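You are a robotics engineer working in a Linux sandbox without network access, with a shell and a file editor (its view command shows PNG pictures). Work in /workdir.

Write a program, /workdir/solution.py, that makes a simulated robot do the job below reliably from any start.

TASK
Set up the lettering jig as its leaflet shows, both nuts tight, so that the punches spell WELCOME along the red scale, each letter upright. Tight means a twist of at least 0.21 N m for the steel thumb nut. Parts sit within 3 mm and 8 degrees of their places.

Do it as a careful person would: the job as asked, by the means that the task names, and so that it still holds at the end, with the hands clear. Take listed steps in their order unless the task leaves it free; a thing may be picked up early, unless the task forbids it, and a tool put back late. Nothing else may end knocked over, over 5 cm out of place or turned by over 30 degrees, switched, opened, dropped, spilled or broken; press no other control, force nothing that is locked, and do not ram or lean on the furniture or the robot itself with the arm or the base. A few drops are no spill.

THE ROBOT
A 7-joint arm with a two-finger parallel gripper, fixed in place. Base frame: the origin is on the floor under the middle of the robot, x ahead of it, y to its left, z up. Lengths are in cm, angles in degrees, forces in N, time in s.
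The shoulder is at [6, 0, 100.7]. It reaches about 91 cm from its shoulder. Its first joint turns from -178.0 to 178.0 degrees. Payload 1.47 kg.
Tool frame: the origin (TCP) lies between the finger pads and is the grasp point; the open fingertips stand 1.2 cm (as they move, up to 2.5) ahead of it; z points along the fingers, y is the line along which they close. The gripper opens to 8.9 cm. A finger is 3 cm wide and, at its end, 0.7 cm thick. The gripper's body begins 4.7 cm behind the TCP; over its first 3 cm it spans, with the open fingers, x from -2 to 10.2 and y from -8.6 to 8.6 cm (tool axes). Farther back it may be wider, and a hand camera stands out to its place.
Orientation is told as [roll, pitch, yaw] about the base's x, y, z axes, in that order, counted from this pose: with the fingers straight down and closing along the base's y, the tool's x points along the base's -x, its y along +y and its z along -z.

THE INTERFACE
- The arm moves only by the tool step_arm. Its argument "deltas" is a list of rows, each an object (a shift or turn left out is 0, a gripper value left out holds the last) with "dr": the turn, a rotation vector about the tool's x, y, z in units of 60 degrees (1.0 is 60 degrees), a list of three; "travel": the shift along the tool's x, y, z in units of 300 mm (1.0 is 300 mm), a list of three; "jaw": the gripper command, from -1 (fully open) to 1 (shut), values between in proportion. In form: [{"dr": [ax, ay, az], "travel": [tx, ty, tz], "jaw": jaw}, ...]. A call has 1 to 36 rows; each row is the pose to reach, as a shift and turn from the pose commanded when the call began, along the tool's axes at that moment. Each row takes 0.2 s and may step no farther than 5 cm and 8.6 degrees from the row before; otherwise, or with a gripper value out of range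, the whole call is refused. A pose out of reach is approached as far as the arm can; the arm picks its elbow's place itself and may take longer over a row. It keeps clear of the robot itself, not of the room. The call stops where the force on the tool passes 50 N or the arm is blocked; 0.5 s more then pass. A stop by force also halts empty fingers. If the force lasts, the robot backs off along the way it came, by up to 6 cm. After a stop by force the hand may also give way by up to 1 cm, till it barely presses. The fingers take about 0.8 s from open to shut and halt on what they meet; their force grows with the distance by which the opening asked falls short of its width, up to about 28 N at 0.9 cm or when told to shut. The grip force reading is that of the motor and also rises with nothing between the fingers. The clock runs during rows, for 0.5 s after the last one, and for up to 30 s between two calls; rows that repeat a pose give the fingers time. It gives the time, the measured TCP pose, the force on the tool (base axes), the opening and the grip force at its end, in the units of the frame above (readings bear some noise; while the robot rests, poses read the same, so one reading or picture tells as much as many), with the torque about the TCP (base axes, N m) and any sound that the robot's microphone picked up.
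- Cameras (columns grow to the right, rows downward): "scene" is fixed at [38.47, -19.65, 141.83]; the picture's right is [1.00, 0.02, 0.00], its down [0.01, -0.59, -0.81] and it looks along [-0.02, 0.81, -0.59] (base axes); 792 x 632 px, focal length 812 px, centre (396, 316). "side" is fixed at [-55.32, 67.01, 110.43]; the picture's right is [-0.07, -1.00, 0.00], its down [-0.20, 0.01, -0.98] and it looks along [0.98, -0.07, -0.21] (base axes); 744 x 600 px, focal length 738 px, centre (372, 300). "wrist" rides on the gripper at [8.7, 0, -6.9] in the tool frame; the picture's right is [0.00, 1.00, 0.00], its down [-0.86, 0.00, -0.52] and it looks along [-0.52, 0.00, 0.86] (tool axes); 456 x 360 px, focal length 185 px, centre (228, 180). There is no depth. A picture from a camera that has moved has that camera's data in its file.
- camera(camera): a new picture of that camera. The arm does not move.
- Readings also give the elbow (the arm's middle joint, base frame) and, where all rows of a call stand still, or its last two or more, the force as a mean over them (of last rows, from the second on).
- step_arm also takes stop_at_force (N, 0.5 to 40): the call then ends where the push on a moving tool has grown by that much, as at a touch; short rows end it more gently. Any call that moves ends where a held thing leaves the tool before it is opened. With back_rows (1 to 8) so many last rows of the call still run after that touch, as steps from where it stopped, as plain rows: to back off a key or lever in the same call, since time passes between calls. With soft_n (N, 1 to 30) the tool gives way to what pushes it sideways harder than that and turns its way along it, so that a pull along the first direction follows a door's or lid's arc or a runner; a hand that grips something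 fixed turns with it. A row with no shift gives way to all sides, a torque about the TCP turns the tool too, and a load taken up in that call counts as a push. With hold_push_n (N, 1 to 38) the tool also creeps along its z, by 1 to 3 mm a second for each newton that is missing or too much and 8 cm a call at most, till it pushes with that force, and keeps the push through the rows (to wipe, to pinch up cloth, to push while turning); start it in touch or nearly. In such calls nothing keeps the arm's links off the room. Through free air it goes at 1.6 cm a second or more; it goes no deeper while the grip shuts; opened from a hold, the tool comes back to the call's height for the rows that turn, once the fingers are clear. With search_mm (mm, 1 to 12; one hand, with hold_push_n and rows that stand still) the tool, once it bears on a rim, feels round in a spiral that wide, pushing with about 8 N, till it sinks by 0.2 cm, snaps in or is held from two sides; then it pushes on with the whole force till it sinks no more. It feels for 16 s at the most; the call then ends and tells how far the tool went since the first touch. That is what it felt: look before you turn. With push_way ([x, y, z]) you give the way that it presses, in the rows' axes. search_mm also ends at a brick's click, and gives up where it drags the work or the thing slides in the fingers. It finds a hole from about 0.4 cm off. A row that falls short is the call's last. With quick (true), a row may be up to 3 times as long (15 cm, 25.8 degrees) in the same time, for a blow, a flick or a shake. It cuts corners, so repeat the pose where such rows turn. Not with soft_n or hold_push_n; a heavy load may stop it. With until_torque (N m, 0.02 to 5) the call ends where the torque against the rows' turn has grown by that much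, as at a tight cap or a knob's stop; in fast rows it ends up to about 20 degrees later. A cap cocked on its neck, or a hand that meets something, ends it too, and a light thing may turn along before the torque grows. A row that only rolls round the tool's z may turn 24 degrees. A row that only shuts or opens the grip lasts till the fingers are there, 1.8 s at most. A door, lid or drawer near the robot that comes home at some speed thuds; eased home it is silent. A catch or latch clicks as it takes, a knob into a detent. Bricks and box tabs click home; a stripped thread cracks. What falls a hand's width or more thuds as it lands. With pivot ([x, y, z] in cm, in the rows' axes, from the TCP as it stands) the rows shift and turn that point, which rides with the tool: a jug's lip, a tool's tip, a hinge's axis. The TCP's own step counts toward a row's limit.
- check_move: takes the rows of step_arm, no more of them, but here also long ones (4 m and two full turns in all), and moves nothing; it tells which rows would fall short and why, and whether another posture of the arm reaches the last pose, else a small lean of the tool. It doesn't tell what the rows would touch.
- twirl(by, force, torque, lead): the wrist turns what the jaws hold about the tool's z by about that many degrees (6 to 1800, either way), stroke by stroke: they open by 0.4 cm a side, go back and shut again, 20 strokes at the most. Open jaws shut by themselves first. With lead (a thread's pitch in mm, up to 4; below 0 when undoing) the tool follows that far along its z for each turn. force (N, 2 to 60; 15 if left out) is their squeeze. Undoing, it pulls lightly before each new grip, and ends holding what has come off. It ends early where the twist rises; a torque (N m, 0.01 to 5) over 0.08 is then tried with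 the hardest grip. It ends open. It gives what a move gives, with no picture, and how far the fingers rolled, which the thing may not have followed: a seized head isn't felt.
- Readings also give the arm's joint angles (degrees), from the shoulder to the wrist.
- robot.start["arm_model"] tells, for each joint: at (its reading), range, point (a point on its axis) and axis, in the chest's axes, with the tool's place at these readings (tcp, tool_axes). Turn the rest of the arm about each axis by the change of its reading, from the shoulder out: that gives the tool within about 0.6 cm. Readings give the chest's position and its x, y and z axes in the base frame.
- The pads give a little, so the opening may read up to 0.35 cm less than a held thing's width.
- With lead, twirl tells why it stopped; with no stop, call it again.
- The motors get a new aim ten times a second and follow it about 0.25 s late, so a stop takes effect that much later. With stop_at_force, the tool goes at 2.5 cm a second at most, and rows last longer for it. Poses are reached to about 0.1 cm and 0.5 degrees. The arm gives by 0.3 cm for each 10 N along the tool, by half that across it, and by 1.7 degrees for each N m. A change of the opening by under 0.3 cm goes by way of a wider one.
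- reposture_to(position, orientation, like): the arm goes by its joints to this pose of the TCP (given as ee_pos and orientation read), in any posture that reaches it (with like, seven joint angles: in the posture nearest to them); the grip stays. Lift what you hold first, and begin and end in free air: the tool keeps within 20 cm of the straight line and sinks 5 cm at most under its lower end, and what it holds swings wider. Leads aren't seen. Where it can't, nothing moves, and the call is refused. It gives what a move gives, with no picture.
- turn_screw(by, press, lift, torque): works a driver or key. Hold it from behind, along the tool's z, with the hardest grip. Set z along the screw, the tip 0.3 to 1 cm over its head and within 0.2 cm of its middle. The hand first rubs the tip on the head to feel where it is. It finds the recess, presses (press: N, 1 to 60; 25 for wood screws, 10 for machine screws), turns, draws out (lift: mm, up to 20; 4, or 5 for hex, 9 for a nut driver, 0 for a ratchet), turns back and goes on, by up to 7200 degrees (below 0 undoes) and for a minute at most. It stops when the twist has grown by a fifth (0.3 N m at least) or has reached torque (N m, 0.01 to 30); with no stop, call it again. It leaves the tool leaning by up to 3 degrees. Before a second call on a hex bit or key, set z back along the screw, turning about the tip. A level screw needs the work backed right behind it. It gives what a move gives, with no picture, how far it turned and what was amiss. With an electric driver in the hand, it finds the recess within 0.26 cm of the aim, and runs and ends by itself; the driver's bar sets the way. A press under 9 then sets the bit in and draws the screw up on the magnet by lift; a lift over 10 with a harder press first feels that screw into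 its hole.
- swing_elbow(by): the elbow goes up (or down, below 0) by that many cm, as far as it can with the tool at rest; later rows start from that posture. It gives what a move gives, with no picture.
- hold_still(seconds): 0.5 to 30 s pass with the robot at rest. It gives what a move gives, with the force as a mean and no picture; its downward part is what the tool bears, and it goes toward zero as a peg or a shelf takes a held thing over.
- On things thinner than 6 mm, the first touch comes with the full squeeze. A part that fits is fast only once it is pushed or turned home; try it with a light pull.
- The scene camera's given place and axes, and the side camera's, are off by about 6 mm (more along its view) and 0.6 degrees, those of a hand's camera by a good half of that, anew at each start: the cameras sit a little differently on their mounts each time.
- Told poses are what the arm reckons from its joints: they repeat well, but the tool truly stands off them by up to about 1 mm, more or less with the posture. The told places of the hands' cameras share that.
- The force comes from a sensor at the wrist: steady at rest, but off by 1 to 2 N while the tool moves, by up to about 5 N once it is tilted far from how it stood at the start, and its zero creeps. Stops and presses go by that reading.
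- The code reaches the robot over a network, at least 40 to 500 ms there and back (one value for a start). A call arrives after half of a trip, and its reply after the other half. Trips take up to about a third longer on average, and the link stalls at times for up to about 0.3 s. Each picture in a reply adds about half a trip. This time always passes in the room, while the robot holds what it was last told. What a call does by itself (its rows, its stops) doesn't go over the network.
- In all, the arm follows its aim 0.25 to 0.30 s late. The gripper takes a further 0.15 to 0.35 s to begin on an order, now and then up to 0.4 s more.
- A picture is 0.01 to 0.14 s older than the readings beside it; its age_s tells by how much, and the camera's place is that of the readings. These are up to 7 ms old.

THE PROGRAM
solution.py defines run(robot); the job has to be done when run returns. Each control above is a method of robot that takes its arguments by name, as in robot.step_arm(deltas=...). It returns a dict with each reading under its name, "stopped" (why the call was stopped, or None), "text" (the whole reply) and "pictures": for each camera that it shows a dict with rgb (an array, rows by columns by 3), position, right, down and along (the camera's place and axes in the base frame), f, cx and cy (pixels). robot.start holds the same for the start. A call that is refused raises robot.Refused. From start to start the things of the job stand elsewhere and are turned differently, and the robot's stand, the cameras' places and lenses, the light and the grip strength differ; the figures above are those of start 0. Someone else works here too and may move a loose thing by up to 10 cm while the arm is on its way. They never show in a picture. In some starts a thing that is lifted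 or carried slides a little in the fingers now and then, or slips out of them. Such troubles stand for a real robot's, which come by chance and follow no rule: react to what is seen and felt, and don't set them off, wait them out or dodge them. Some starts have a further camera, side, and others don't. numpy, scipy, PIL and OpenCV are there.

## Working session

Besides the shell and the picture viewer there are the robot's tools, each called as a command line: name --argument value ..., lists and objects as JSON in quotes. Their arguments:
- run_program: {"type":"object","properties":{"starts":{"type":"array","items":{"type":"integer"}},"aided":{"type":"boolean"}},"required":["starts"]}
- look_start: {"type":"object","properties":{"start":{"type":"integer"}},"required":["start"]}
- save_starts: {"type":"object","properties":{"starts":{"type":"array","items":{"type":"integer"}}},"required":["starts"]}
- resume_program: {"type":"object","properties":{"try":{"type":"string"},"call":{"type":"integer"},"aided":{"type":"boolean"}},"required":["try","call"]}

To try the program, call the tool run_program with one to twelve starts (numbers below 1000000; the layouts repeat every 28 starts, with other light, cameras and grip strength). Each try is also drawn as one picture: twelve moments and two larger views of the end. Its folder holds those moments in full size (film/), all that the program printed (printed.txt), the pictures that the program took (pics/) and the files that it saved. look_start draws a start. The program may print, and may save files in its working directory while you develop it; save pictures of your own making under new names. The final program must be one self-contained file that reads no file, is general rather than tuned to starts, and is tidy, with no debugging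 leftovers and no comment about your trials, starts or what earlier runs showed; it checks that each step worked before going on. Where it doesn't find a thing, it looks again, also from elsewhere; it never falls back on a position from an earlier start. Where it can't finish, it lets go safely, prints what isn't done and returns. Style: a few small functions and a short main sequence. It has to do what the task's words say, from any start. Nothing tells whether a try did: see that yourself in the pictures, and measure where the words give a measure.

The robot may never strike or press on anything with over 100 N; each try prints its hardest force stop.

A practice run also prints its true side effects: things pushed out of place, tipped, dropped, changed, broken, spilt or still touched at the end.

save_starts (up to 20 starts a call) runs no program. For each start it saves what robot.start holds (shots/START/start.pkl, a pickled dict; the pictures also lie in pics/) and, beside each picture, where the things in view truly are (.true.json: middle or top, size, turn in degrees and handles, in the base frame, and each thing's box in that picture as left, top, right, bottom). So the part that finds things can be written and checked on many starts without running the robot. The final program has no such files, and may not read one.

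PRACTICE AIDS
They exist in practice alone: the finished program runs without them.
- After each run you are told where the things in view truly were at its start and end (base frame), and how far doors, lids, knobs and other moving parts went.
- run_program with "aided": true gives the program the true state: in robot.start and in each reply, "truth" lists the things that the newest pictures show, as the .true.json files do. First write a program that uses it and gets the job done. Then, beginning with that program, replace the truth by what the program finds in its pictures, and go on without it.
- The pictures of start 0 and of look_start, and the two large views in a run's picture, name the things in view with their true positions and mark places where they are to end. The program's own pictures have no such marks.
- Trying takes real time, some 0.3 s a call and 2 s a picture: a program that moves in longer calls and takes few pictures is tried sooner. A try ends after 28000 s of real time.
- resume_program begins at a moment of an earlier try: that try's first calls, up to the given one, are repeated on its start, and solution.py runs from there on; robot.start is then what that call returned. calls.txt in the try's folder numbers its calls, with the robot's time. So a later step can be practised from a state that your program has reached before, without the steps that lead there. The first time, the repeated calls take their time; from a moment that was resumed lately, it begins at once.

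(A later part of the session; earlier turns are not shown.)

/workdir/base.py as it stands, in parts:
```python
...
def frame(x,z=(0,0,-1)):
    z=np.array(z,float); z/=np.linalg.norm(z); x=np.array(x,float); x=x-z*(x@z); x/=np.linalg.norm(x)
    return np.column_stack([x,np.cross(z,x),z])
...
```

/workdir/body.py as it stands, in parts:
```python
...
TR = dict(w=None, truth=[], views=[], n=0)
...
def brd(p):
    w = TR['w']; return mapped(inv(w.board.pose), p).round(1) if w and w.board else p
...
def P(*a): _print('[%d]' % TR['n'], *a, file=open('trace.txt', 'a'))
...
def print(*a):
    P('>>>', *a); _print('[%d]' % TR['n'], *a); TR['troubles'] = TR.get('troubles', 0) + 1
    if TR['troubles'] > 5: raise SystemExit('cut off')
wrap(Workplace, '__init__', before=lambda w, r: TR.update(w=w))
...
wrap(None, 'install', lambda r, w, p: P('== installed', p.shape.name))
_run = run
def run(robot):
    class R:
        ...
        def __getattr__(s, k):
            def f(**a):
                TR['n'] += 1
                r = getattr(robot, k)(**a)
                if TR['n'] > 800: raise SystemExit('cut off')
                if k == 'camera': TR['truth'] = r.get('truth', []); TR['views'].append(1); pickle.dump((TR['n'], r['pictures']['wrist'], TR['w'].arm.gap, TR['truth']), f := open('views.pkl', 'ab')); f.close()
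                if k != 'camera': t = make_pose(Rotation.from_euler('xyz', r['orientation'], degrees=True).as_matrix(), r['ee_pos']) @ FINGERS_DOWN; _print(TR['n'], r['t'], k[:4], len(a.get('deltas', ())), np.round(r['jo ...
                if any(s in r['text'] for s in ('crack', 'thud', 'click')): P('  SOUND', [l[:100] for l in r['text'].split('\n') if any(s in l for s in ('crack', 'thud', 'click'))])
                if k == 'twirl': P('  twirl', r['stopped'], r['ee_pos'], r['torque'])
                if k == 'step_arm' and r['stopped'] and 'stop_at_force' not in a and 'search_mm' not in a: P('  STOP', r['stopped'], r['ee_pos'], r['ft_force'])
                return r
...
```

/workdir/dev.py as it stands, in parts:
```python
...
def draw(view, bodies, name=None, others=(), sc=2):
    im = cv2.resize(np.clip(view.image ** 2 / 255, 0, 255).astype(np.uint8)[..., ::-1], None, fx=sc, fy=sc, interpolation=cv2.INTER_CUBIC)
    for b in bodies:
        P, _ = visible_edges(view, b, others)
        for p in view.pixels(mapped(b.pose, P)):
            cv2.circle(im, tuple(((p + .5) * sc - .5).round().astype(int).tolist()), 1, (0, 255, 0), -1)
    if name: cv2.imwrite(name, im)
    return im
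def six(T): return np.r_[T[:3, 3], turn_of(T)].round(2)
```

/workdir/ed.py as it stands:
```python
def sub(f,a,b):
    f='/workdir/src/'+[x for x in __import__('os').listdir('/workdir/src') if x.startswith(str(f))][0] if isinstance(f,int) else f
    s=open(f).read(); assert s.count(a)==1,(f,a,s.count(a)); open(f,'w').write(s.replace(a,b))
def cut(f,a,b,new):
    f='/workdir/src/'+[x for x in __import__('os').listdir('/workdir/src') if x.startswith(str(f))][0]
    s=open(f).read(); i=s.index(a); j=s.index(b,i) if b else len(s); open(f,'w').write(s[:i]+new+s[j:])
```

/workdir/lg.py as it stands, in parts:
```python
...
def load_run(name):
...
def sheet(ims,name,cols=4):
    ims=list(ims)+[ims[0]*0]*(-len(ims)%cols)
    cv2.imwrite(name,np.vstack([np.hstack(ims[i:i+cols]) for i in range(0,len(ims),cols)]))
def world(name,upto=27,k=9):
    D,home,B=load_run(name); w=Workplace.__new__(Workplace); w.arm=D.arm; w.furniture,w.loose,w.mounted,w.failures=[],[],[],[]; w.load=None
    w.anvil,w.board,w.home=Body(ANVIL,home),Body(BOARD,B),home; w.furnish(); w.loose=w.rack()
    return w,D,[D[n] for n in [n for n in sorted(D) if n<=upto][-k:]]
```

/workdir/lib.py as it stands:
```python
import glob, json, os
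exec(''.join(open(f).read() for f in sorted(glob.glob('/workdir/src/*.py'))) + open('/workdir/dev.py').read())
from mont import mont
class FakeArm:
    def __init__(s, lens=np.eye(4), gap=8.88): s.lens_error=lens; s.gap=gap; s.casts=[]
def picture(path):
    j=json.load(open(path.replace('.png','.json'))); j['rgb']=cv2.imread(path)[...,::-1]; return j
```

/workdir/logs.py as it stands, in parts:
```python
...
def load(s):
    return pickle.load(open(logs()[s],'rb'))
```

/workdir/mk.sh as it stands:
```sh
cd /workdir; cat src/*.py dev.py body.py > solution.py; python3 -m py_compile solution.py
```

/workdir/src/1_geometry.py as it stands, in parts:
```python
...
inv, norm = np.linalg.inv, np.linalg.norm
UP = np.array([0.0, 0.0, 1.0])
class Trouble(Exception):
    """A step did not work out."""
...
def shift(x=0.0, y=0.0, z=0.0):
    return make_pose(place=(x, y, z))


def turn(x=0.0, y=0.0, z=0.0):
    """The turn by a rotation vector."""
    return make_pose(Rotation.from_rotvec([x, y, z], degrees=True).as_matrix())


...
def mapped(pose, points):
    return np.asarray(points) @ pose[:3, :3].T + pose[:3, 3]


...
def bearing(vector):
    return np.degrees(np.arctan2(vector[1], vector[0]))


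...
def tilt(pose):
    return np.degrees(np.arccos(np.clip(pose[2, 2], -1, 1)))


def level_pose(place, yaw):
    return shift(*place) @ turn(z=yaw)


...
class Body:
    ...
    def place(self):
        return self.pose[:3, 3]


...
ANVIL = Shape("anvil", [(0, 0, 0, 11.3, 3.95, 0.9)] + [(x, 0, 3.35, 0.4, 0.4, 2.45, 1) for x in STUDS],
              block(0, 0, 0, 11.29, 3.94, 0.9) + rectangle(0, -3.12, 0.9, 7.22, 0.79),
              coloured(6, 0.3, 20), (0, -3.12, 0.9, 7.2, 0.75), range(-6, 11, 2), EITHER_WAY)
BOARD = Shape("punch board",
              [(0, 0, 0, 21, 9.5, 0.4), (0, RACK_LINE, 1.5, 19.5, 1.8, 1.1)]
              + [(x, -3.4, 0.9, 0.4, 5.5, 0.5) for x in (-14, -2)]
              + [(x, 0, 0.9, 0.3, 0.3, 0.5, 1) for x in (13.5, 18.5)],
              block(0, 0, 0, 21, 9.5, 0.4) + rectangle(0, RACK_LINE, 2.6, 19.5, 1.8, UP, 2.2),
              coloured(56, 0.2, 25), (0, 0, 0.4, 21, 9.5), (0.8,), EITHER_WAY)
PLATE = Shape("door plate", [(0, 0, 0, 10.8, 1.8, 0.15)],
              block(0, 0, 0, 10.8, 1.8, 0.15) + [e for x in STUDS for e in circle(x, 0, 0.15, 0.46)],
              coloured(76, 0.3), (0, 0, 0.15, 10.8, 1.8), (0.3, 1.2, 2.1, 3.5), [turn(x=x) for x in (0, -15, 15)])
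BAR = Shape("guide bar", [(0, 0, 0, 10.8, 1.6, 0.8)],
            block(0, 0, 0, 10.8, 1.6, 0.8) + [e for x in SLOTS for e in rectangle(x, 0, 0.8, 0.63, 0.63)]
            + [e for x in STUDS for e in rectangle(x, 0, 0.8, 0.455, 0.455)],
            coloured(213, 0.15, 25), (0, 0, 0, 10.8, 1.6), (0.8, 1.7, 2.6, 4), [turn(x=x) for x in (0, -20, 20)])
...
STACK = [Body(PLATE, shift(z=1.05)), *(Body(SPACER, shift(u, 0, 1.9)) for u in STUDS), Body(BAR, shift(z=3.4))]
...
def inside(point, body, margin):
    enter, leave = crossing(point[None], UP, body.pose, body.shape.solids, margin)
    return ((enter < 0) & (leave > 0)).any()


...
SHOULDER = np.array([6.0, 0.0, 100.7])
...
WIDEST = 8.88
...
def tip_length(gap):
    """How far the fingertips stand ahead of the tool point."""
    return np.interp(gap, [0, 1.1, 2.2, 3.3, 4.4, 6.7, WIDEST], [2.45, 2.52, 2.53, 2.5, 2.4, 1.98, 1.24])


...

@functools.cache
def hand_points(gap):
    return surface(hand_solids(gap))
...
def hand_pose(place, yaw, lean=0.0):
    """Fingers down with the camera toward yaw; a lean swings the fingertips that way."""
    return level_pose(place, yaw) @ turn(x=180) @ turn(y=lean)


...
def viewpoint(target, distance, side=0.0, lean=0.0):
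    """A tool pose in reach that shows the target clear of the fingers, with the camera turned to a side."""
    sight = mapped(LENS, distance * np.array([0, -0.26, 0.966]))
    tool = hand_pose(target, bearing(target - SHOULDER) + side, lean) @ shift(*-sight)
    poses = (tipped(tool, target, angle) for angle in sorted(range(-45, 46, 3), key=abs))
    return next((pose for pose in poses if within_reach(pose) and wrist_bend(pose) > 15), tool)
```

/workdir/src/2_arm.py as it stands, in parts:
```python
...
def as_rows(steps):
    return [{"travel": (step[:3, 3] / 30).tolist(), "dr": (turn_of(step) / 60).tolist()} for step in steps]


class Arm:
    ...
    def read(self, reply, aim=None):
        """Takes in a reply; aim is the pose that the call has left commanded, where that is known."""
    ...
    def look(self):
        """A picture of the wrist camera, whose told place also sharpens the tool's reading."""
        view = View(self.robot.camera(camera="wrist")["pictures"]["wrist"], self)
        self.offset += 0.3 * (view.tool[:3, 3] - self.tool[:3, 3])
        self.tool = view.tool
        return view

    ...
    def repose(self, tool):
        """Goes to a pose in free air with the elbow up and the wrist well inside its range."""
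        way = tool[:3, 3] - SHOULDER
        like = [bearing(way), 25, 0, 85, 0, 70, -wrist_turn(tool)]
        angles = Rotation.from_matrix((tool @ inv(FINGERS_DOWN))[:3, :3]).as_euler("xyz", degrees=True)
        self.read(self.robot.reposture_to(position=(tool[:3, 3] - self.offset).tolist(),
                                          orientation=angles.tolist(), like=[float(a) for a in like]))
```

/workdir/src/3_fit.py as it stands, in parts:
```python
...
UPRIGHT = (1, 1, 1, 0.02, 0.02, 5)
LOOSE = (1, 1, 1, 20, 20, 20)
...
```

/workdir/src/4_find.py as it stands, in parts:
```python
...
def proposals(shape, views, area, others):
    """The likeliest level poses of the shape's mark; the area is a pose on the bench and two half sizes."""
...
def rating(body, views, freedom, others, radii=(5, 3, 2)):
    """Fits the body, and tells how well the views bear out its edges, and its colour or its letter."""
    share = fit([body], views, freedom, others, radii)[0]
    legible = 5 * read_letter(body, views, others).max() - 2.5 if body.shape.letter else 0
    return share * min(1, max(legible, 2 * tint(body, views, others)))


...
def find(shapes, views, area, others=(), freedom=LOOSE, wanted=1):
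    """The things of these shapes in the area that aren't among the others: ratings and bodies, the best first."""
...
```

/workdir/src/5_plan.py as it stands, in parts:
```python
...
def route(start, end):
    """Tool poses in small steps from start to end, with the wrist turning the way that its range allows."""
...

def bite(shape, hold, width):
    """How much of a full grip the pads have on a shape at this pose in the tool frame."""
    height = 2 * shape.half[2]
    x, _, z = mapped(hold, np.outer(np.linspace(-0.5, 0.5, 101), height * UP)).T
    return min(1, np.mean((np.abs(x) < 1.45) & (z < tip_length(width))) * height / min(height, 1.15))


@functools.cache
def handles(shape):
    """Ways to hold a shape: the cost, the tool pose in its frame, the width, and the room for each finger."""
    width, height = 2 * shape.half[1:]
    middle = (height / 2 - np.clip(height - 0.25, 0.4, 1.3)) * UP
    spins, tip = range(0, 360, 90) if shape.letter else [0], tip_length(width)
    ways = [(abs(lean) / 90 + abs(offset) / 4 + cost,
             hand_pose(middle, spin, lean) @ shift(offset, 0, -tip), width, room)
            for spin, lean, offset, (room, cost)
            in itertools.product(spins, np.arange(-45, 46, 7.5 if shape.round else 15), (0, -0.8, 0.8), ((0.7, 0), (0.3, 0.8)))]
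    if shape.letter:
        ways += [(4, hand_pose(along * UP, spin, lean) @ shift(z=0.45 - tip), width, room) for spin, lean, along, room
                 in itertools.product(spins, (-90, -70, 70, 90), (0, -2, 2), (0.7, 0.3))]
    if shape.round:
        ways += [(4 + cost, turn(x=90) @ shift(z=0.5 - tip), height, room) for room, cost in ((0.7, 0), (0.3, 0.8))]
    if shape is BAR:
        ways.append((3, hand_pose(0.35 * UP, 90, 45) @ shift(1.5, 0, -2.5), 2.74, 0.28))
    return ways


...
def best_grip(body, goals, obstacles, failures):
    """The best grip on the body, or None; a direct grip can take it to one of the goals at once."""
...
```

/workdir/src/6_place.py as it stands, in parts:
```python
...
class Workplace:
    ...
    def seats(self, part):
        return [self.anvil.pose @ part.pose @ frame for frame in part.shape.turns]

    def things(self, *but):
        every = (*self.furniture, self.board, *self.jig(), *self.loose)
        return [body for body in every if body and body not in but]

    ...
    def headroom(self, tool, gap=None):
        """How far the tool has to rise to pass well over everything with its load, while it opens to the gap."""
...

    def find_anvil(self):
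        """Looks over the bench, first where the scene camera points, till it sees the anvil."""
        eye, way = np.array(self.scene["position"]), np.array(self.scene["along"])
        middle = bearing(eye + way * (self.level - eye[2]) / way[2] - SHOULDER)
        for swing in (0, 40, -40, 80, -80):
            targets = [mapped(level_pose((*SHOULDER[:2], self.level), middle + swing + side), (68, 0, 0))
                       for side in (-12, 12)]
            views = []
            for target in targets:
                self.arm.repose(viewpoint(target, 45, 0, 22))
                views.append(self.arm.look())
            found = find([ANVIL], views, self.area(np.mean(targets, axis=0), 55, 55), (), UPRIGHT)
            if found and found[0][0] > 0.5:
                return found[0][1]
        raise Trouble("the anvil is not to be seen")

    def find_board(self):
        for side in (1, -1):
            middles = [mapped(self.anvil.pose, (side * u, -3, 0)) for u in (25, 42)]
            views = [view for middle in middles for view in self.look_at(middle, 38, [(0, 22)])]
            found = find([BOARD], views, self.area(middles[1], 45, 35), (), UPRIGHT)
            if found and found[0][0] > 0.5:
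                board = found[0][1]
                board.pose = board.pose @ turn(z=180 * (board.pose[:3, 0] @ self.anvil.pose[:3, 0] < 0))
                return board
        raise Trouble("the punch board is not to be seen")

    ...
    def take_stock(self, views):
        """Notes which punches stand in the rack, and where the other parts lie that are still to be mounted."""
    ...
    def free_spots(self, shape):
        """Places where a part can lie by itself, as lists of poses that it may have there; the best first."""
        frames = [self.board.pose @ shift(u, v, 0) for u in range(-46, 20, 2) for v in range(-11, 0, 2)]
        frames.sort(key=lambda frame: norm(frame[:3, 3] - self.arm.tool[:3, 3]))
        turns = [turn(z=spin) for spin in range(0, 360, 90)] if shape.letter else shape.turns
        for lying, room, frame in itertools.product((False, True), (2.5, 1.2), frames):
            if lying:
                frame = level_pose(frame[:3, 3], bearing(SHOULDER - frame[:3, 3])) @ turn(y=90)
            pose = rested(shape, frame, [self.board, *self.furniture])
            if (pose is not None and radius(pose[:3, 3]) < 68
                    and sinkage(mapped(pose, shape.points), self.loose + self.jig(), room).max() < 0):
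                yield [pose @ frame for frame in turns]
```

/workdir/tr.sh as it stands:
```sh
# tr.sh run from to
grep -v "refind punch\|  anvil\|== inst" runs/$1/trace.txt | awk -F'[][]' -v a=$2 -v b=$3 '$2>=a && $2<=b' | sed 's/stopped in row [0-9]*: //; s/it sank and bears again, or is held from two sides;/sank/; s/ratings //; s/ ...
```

```bash
cd /workdir && sh tr.sh 032_start61 29 150 165 | head -40; sh tr.sh 032_start80 0 45 165; head -14 runs/032_start80/joints.txt | cut -c1-100
```

```text
[29] rise -0.09 level 74.06 [2. -1. 2.8] [-0.3 -0.1 0.3] [-0.16 -0.12 -0.13 -0.11 0.07 0.16]
[29] survey lens [-0.17 -0.14 -0.06 -0.08 0.06 0.16] anvil [21.27 57.44 74.88 0 0 -45.03] board [43.21 29.11 74.4 0 0.04 -44.97]
[35] inspect door plate True [-8. -6.6 1.6] 0.91 0.91 1 err[0.05 0.1 0.06] tilt 0/0 
[35] grip door plate cost 0.18 direct True open 5.0 lean 0 wrist 87 spare 32.0 hold [0 0. 2.22]
[39] closed gap 3.61 off [0 -0.04 -0.04] F [0. 0.3 0.1] hover [0.93]
[41] STOP the held thing left the tool; the commanded pose is now the measured one [22.77, 53.31, 84.81] [-1.3, -0.5, -0.3]
[41] >>> Trouble: the part slipped out of the fingers.
[66] refind anvil [0.02 -0.07 0 0. 0. -0.63] [np.float64(64.7), np.float64(55.1)] 
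[66] stock -CEELM-OW [('ate', -30.1, 2.3, 1.5, 1), ('bar', -5.8, -11.8, 0.4, 0), ('cer', 10.1, -3.0, 1.1, 2), ('cer', -6.7, -0.3, 1.1, 1), ('nut', 6.5, -10.5, 0.4, 1
[72] inspect door plate True [-30.1 2.3 1.5] 0.93 0.93 1 err[0.02 0.12 0.03] tilt 0/0 in anvil [5.4 -2.22 1.05 0. 0. -1.19]
[72] grip door plate cost 0.13 direct True open 5.0 lean 0 wrist 62 spare 17.5 hold [0. 0 2.22]
[76] closed gap 3.61 off [-0.01 0.05 -0.14] F [-0.4 -0.5 2.6] hover [0.94]
[79] load [0.02 -0.01 0. -0.01 0.21 -0.13] err[-0.06 0.13 0.02] tilt 0/0
[81] lower True drop 0.00 [-0.01 0.02 0.02] [-0.01 0 0.23] F [-0.1 -0.2 -2. ]
[88] inspect door plate True [-35.5 4.5 1.5] 0.92 0.92 1 err[0.07 0.15 0.03] tilt 0/0 in anvil [-0.02 0.01 1.05 0 0 -179.92]
[94] inspect spacer True [10.1 -3. 1.1] 0.91 0.91 1 err[0.07 0.14 0 ] tilt 0/0 
[94] grip spacer cost 0.00 direct True open 3.6 lean 0 wrist 5 spare 25.8 hold [0. 0. 2.08]
[98] closed gap 2.05 off [0.01 0 0.02] F [-0.3 -0.2 -0.1] hover [0.97]
[101] load [0.07 0. 0.01 0 -0.17 0 ] err[0.05 0.16 -0.04] tilt 0/0
[103] lower True drop 0.00 [0. 0.05 0.01] [-0.2 0.07 0.01] F [-0.2 0.6 0.6]
[110] inspect spacer True [-44.9 4.4 2.4] 0.86 0.86 1 err[-0.02 0.1 -0.02] tilt 0/0 in anvil [-9.39 -0.07 1.9 0. 0. -16.56]
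[116] inspect spacer True [-6.8 -0.3 1.1] 0.97 0.97 1 err[-0.02 0.16 0 ] tilt 0/0 
[116] grip spacer cost 0.00 direct True open 3.6 lean 0 wrist 4 spare 25.8 hold [0. 0. 2.08]
[120] closed gap 2.13 off [-0.03 0.01 -0.03] F [-0.4 0. -0.1] hover [0.98]
[122] STOP the held thing left the tool; the commanded pose is now the measured one [27.88, 50.58, 84.67] [-0.3, -0.1, -0.2]
[122] >>> Trouble: the part slipped out of the fingers.
[147] refind anvil [-0.06 -0.01 0. 0. 0. -0.02] [np.float64(64.7), np.float64(55.3)] 
[147] stock -CEELM-OW [('bar', -5.8, -11.8, 0.4, 0), ('cer', -22.9, 4.5, 0.3, 2), ('nut', -10.7, 11.8, 0.4, 5), ('nut', 6.5, -10.6, 0.5, 7)]
[12] >>> Trouble: the punch board is not to be seen.
[12] REPOSE [87.2, 47.5, 19.0, 51.1, -17.8, 49.5, 6.8] None
[14] REPOSE [22.0, 2.9, 14.9, 95.1, -0.6, 60.1, 0.2] None
[38] stock -CEELM-OW [('ate', -8.0, -6.6, 1.6, 2), ('bar', -7.4, -3.0, 2.2, 1), ('cer', 1.3, -12.4, 0.3, 3), ('cer', 11.4, -10.4, 0.7, 31), ('nut', -2.9, 3.3, 1.1, 4
[41] rise -0.02 level 74.00 [14. -5. 2.8] [0.1 -0.5 0.2] [0.02 0.19 0.21 0.03 0.08 -0.12]
[41] survey lens [0.02 0.18 0.22 0.01 0.09 -0.12] anvil [24.71 68.02 74.88 0 -0.01 -45.26] board [46.72 40.5 74.39 -0.01 0.03 -44.97]
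[44] closed gap 0.81 off [0.03 -0.02 -0.1 ] F [-2.1 0.5 0. ] hover []
1 3.4 repo 0 [ 40   2  -8 101   1  54   0] r 58 z 109 lean 22 wrist 0 spare 14.4 55 
3 5.5 repo 0 [ 50   2   5 101   0  54   0] r 58 z 109 lean 22 wrist 0 spare 14.3 55 
5 12.6 step 9 [ 53 -12   0 122   0  49   0] r 50 z 106 lean 22 wrist -0 spare 22.3 51 
7 15.6 step 11 [ 44 -12  -7 121  -2  49   2] r 50 z 107 lean 22 wrist 0 spare 22.1 51 
9 22.5 step 29 [ 79  38  18  56 -14  65   6] r 73 z 106 lean 22 wrist -0 spare 2.8 56 
11 25.3 step 10 [ 87  48  19  51 -18  50   7] r 80 z 104 lean 34 wrist 0 spare 2.0 38 
13 28.6 repo 0 [22  3 15 95 -1 60  0] r 58 z 113 lean 22 wrist 0 spare 12.3 61 
15 30.1 repo 0 [34  3 27 95 -2 60  1] r 58 z 113 lean 22 wrist -0 spare 12.3 61 
17 37.6 step 11 [ 38 -12  16 126   5  44  -4] r 50 z 103 lean 22 wrist 0 spare 24.3 45 
19 40.6 step 11 [ 29 -12   8 127   3  44  -3] r 50 z 103 lean 22 wrist 0 spare 24.7 45 
21 46.7 step 24 [ 64  52  23  53 -24  76 -80] r 70 z 90 lean 6 wrist 90 spare 2.2 64 
23 51.4 step 19 [ 64  21  10 116  -9  17   6] r 62 z 88 lean 26 wrist 0 spare 20.2 18 
25 56.1 step 19 [76 51 -6 53 10 74 86] r 70 z 90 lean 6 wrist -91 spare 2.2 64 
27 60.6 step 18 [ 68  -9 -10 152  -4  17   3] r 43 z 87 lean 20 wrist 0 spare 36.8 15 
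```

```bash
cd /workdir && python3 - <<'E'
from lg import *
D,home,B=load_run('032_start74')
sheet([draw(D[n],[],sc=1.3) for n in (90,92,94,134,136,138)],'pics/a.png',3)
E
```

```text
(no output)
```

View /workdir/pics/a.png

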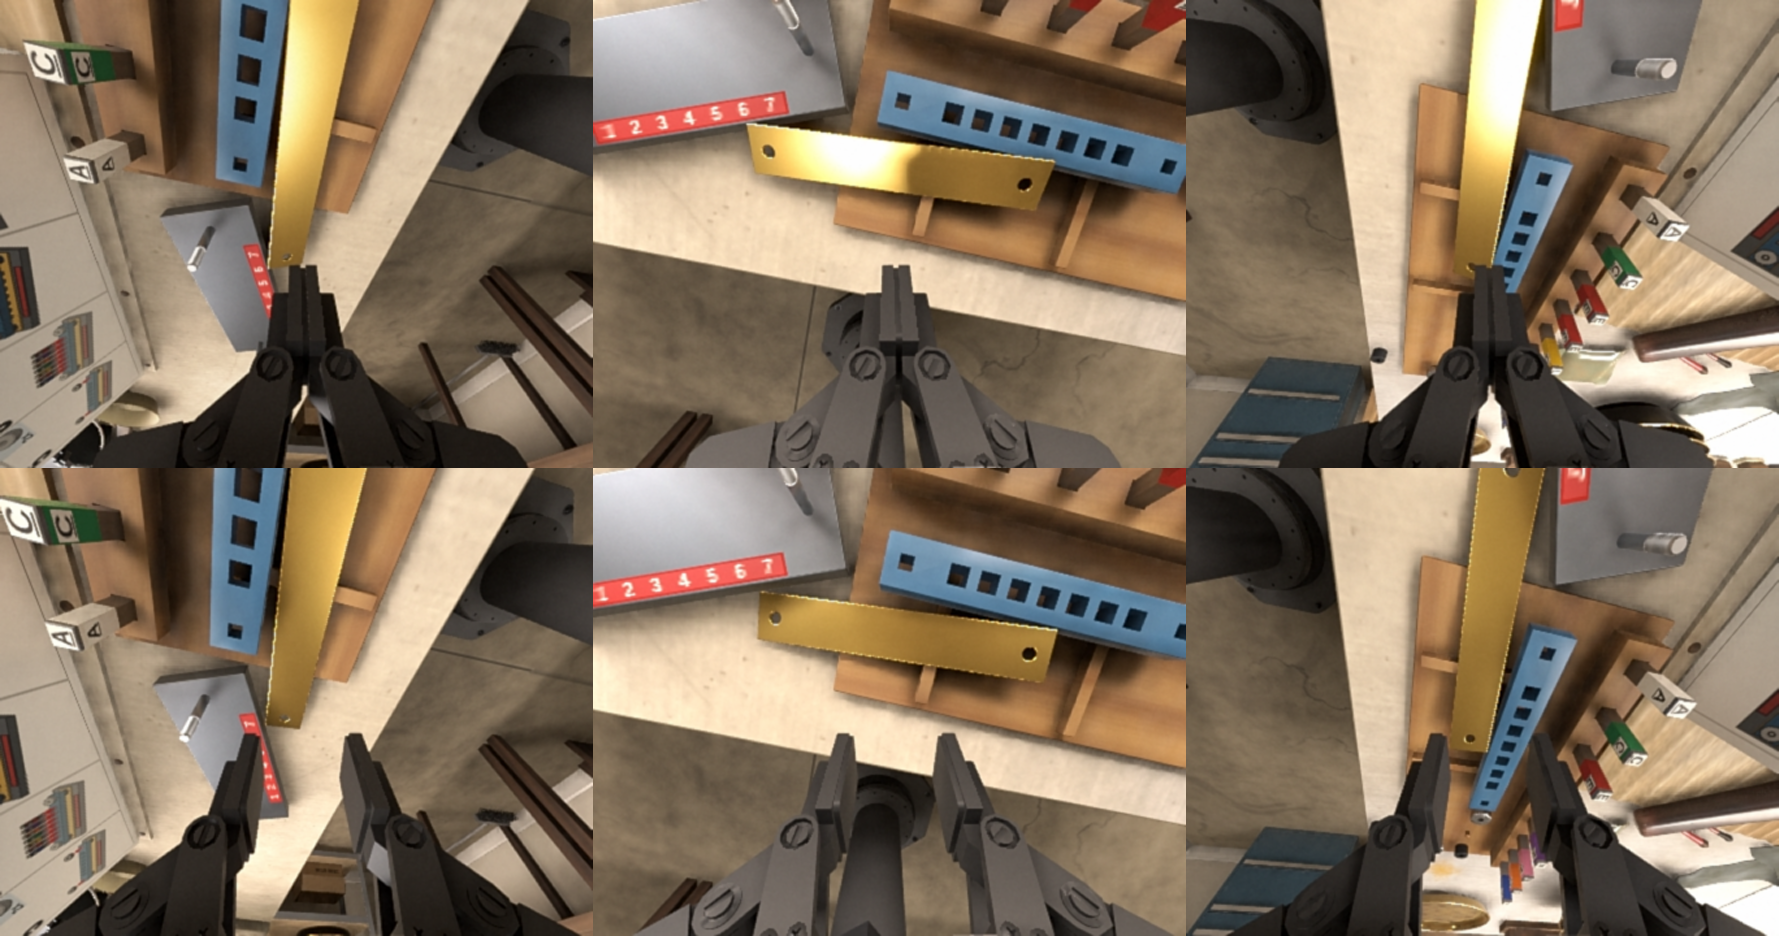

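```bash
cd /workdir && cat > e3.py <<'E'
from ed import *
cut(5,'def bite(','@functools.cache\ndef handles','''def bite(shape, hold, width):
    """How much of a full grip the pads have on a shape at this pose in the tool frame."""
    height, tip, reach = 2 * shape.half[2], tip_length(width), max(0, shape.half[0] - 2)
    along = np.clip(mapped(inv(hold), tip * UP)[0], -reach, reach)
    x, _, z = mapped(hold @ shift(x=along), np.outer(np.linspace(-0.5, 0.5, 101), height * UP)).T
    return min(1, np.mean((np.abs(x) < 1.45) & (z < tip)) * height / min(height, 1.15))


''')
cut(5,'    ways = [(abs(lean) / 90','    if shape.letter:\n        ways +=','''    leans, rooms = np.arange(-45, 46, 7.5 if shape.round else 15), ((0.7, 0), (0.3, 0.8))
    ways = [(abs(lean) / 90 + abs(offset) / 4 + cost,
             hand_pose(middle, spin, lean) @ shift(offset, 0, -tip), width, room)
            for spin, lean, offset, (room, cost) in itertools.product(spins, leans, (0, -0.8, 0.8), rooms)]
''')
sub(5,'''for room, cost in ((0.7, 0), (0.3, 0.8))]
    if shape is BAR:''','''for room, cost in rooms]
    if shape in (PLATE, BAR):
        ways += [(abs(along) / 2 + cost, shift(x=along) @ hand_pose(middle, 0) @ shift(z=-tip), width, room)
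                 for along, (room, cost) in itertools.product((-7, -5, -3, 3, 5, 7), rooms)]
    if shape is BAR:''')
sub(6,'for v in range(-11, 0, 2)]','for v in range(-11, 2, 2)]')
E
python3 e3.py; cat > t38.py <<'E'
from lg import *
w,D,V=world('032_start74',88,12)
w.anvil.pose=w.home@shift(1.23,-4.08,0)@turn(z=20.27)
w.take_stock(V)
for ns in ((90,92,94),(134,136,138)):
    V=[D[n] for n in ns]
    b=[b for b in w.loose if b.shape is PLATE][0]
    rating(b,V,LOOSE,w.things(b),(9,7,5,3,2))
    g=best_grip(b,w.seats(STACK[0]),w.things(b),[])
    print(tilt(b.pose),g and (g.cost,g.direct,g.opening,six(inv(g.tool)@g.pose)))
D,home,B=load_run('032_start80'); w,_,_=world('032_start80',38)
D.arm.lens_error=np.eye(4)
for ns in ((2,4),(14,16)):
    V=[D[n] for n in ns]
    f=find([ANVIL],V,(level_pose((*home[:2,3],74.2),0),55,55),(),UPRIGHT); print([(round(s,2),six(b.pose)) for s,b in f])
for ns in ((6,8),(18,20)):
    V=[D[n] for n in ns]
    area=w.area(mapped(home,(42,-3,0)),45,35)
    print([six(inv(B)@p)[[0,1,5]] for p in proposals(BOARD,V,area,())])
    f=find([BOARD],V,area,(),UPRIGHT); print([(round(s,2),six(inv(B)@b.pose)) for s,b in f])
sheet([draw(D[n],[],sc=1) for n in (2,4,6,8,14,16,18,20)],'pics/a.png',4)
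E
python3 t38.py
```

```text
19.699553085641945 (np.float64(3.6830364419601986), True, np.float64(5.0), array([  -5.  ,    0.  ,    2.22, -180.  ,    0.  ,   -0.  ]))
7.885648921368072 (np.float64(4.834164011409189), True, np.float64(4.2), array([  -4.96,    0.  ,    2.5 , -180.  ,   -0.  ,   -0.  ]))
[(np.float64(0.8), array([ 26.95,  66.59,  78.45,  -0.  ,  -0.  , -45.05]))]
[(np.float64(0.83), array([ 24.78,  68.24,  75.16,  -0.  ,  -0.01, -45.12]))]
[array([-0.23,  0.1 , -0.  ]), array([  1.57,   3.7 , 160.  ]), array([ 10.57,  -0.5 , 175.  ]), array([18.97,  0.7 ,  5.  ])]
[(np.float64(0.5), array([ -0.14,   0.45,   0.01,  -0.03,  -0.03, 179.1 ]))]
[array([-0.23,  0.1 , -0.  ]), array([  1.57,   3.7 , 160.  ]), array([9.97, 0.1 , 5.  ]), array([  0.97,   6.7 , 170.  ])]
[(np.float64(0.65), array([-0.15,  0.17,  0.05,  0.02, -0.02, -0.28]))]
```

```bash
cd /workdir && cat > e4.py <<'E'
from ed import *
cut(6,'    def find_anvil(self):','    def find_board','''    def glance(self, target):
        """A view of the target from high over the bench."""
        self.arm.repose(viewpoint(target, 45, 0, 22))
        return self.arm.look()

    def find_anvil(self):
        """Looks over the bench, first where the scene camera points, till it sees the anvil."""
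        eye, way = np.array(self.scene["position"]), np.array(self.scene["along"])
        middle = bearing(eye + way * (self.level - eye[2]) / way[2] - SHOULDER)
        for swing in (0, 40, -40, 80, -80):
            targets = [mapped(level_pose((*SHOULDER[:2], self.level), middle + swing + side), (68, 0, 0))
                       for side in (-12, 12)]
            views = [self.glance(target) for target in targets]
            for _, rough in find([ANVIL], views, self.area(np.mean(targets, axis=0), 55, 55), (), UPRIGHT)[:1]:
                views.append(self.glance(rough.place))
                found = find([ANVIL], views, self.area(rough.place, 30, 30), (), UPRIGHT)
                if found and found[0][0] > 0.5:
                    return found[0][1]
        raise Trouble("the anvil is not to be seen")

''')
sub('body.py',"if TR['troubles'] > 5:","if TR['troubles'] > (24 if DROPS else 5):")
sub('body.py',"if TR['n'] > 800:","if TR['n'] > (1200 if DROPS else 800):")
sub('body.py',"_run = run\n","""DROPS = 0.4
_hover = hover
def hover(w, goal):
    rng = TR.setdefault('rng', np.random.default_rng(int(abs(w.anvil.place[0]) * 1e5) + 1))
    target = goal @ inv(w.load.pose)
    if norm((target - w.arm.aim)[:2, 3]) > 12 and inside(goal[:3, 3], w.anvil, 5) and rng.random() < DROPS * (1 if w.load.shape.letter else 1.4):
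        poses = route(w.arm.aim, target)
        lifts = np.pad([w.headroom(pose) for pose in poses], 2)
        poses = [shift(z=lifts[k:k + 5].max()) @ pose for k, pose in enumerate(poses)]
        k = rng.integers(1, min(len(poses), 25)); poses = poses[:1] * 3 + poses[1:k + 3]
        rows = as_rows([inv(w.arm.aim) @ p for p in poses]); rows[-3]['jaw'] = float(1 - 2 * (w.arm.gap + 0.8) / WIDEST)
        try: w.arm.read(w.arm.robot.step_arm(deltas=rows))
        except w.arm.robot.Refused: return _hover(w, goal)
        P('DROP', w.load.shape.name, brd((w.arm.tool @ w.load.pose)[:3, 3])); raise Trouble('dropped')
    return _hover(w, goal)
_run = run
""")
E
python3 e4.py; sh mk.sh; cat > t38.py <<'E'
from lg import *
D,home,B=load_run('032_start80'); w,_,_=world('032_start80',38)
D.arm.lens_error=np.eye(4)
for ns in ((2,4),(2,4,10),(2,4,6)):
    V=[D[n] for n in ns]
    f=find([ANVIL],V,(level_pose((*home[:2,3],74.2),0),30,30),(),UPRIGHT); print([(round(s,2),six(b.pose)) for s,b in f])
E
python3 t38.py; rm -rf runs/00* runs/01* runs/02[0-7]*; du -sh runs
```

```text
[(np.float64(0.8), array([ 26.95,  66.59,  78.45,  -0.  ,  -0.  , -45.05]))]
[(np.float64(0.7), array([ 24.73,  68.3 ,  75.03,  -0.  ,  -0.  , -44.93]))]
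[(np.float64(0.75), array([ 24.83,  68.26,  75.23,  -0.  ,  -0.01, -44.82]))]
4.5G	runs
```

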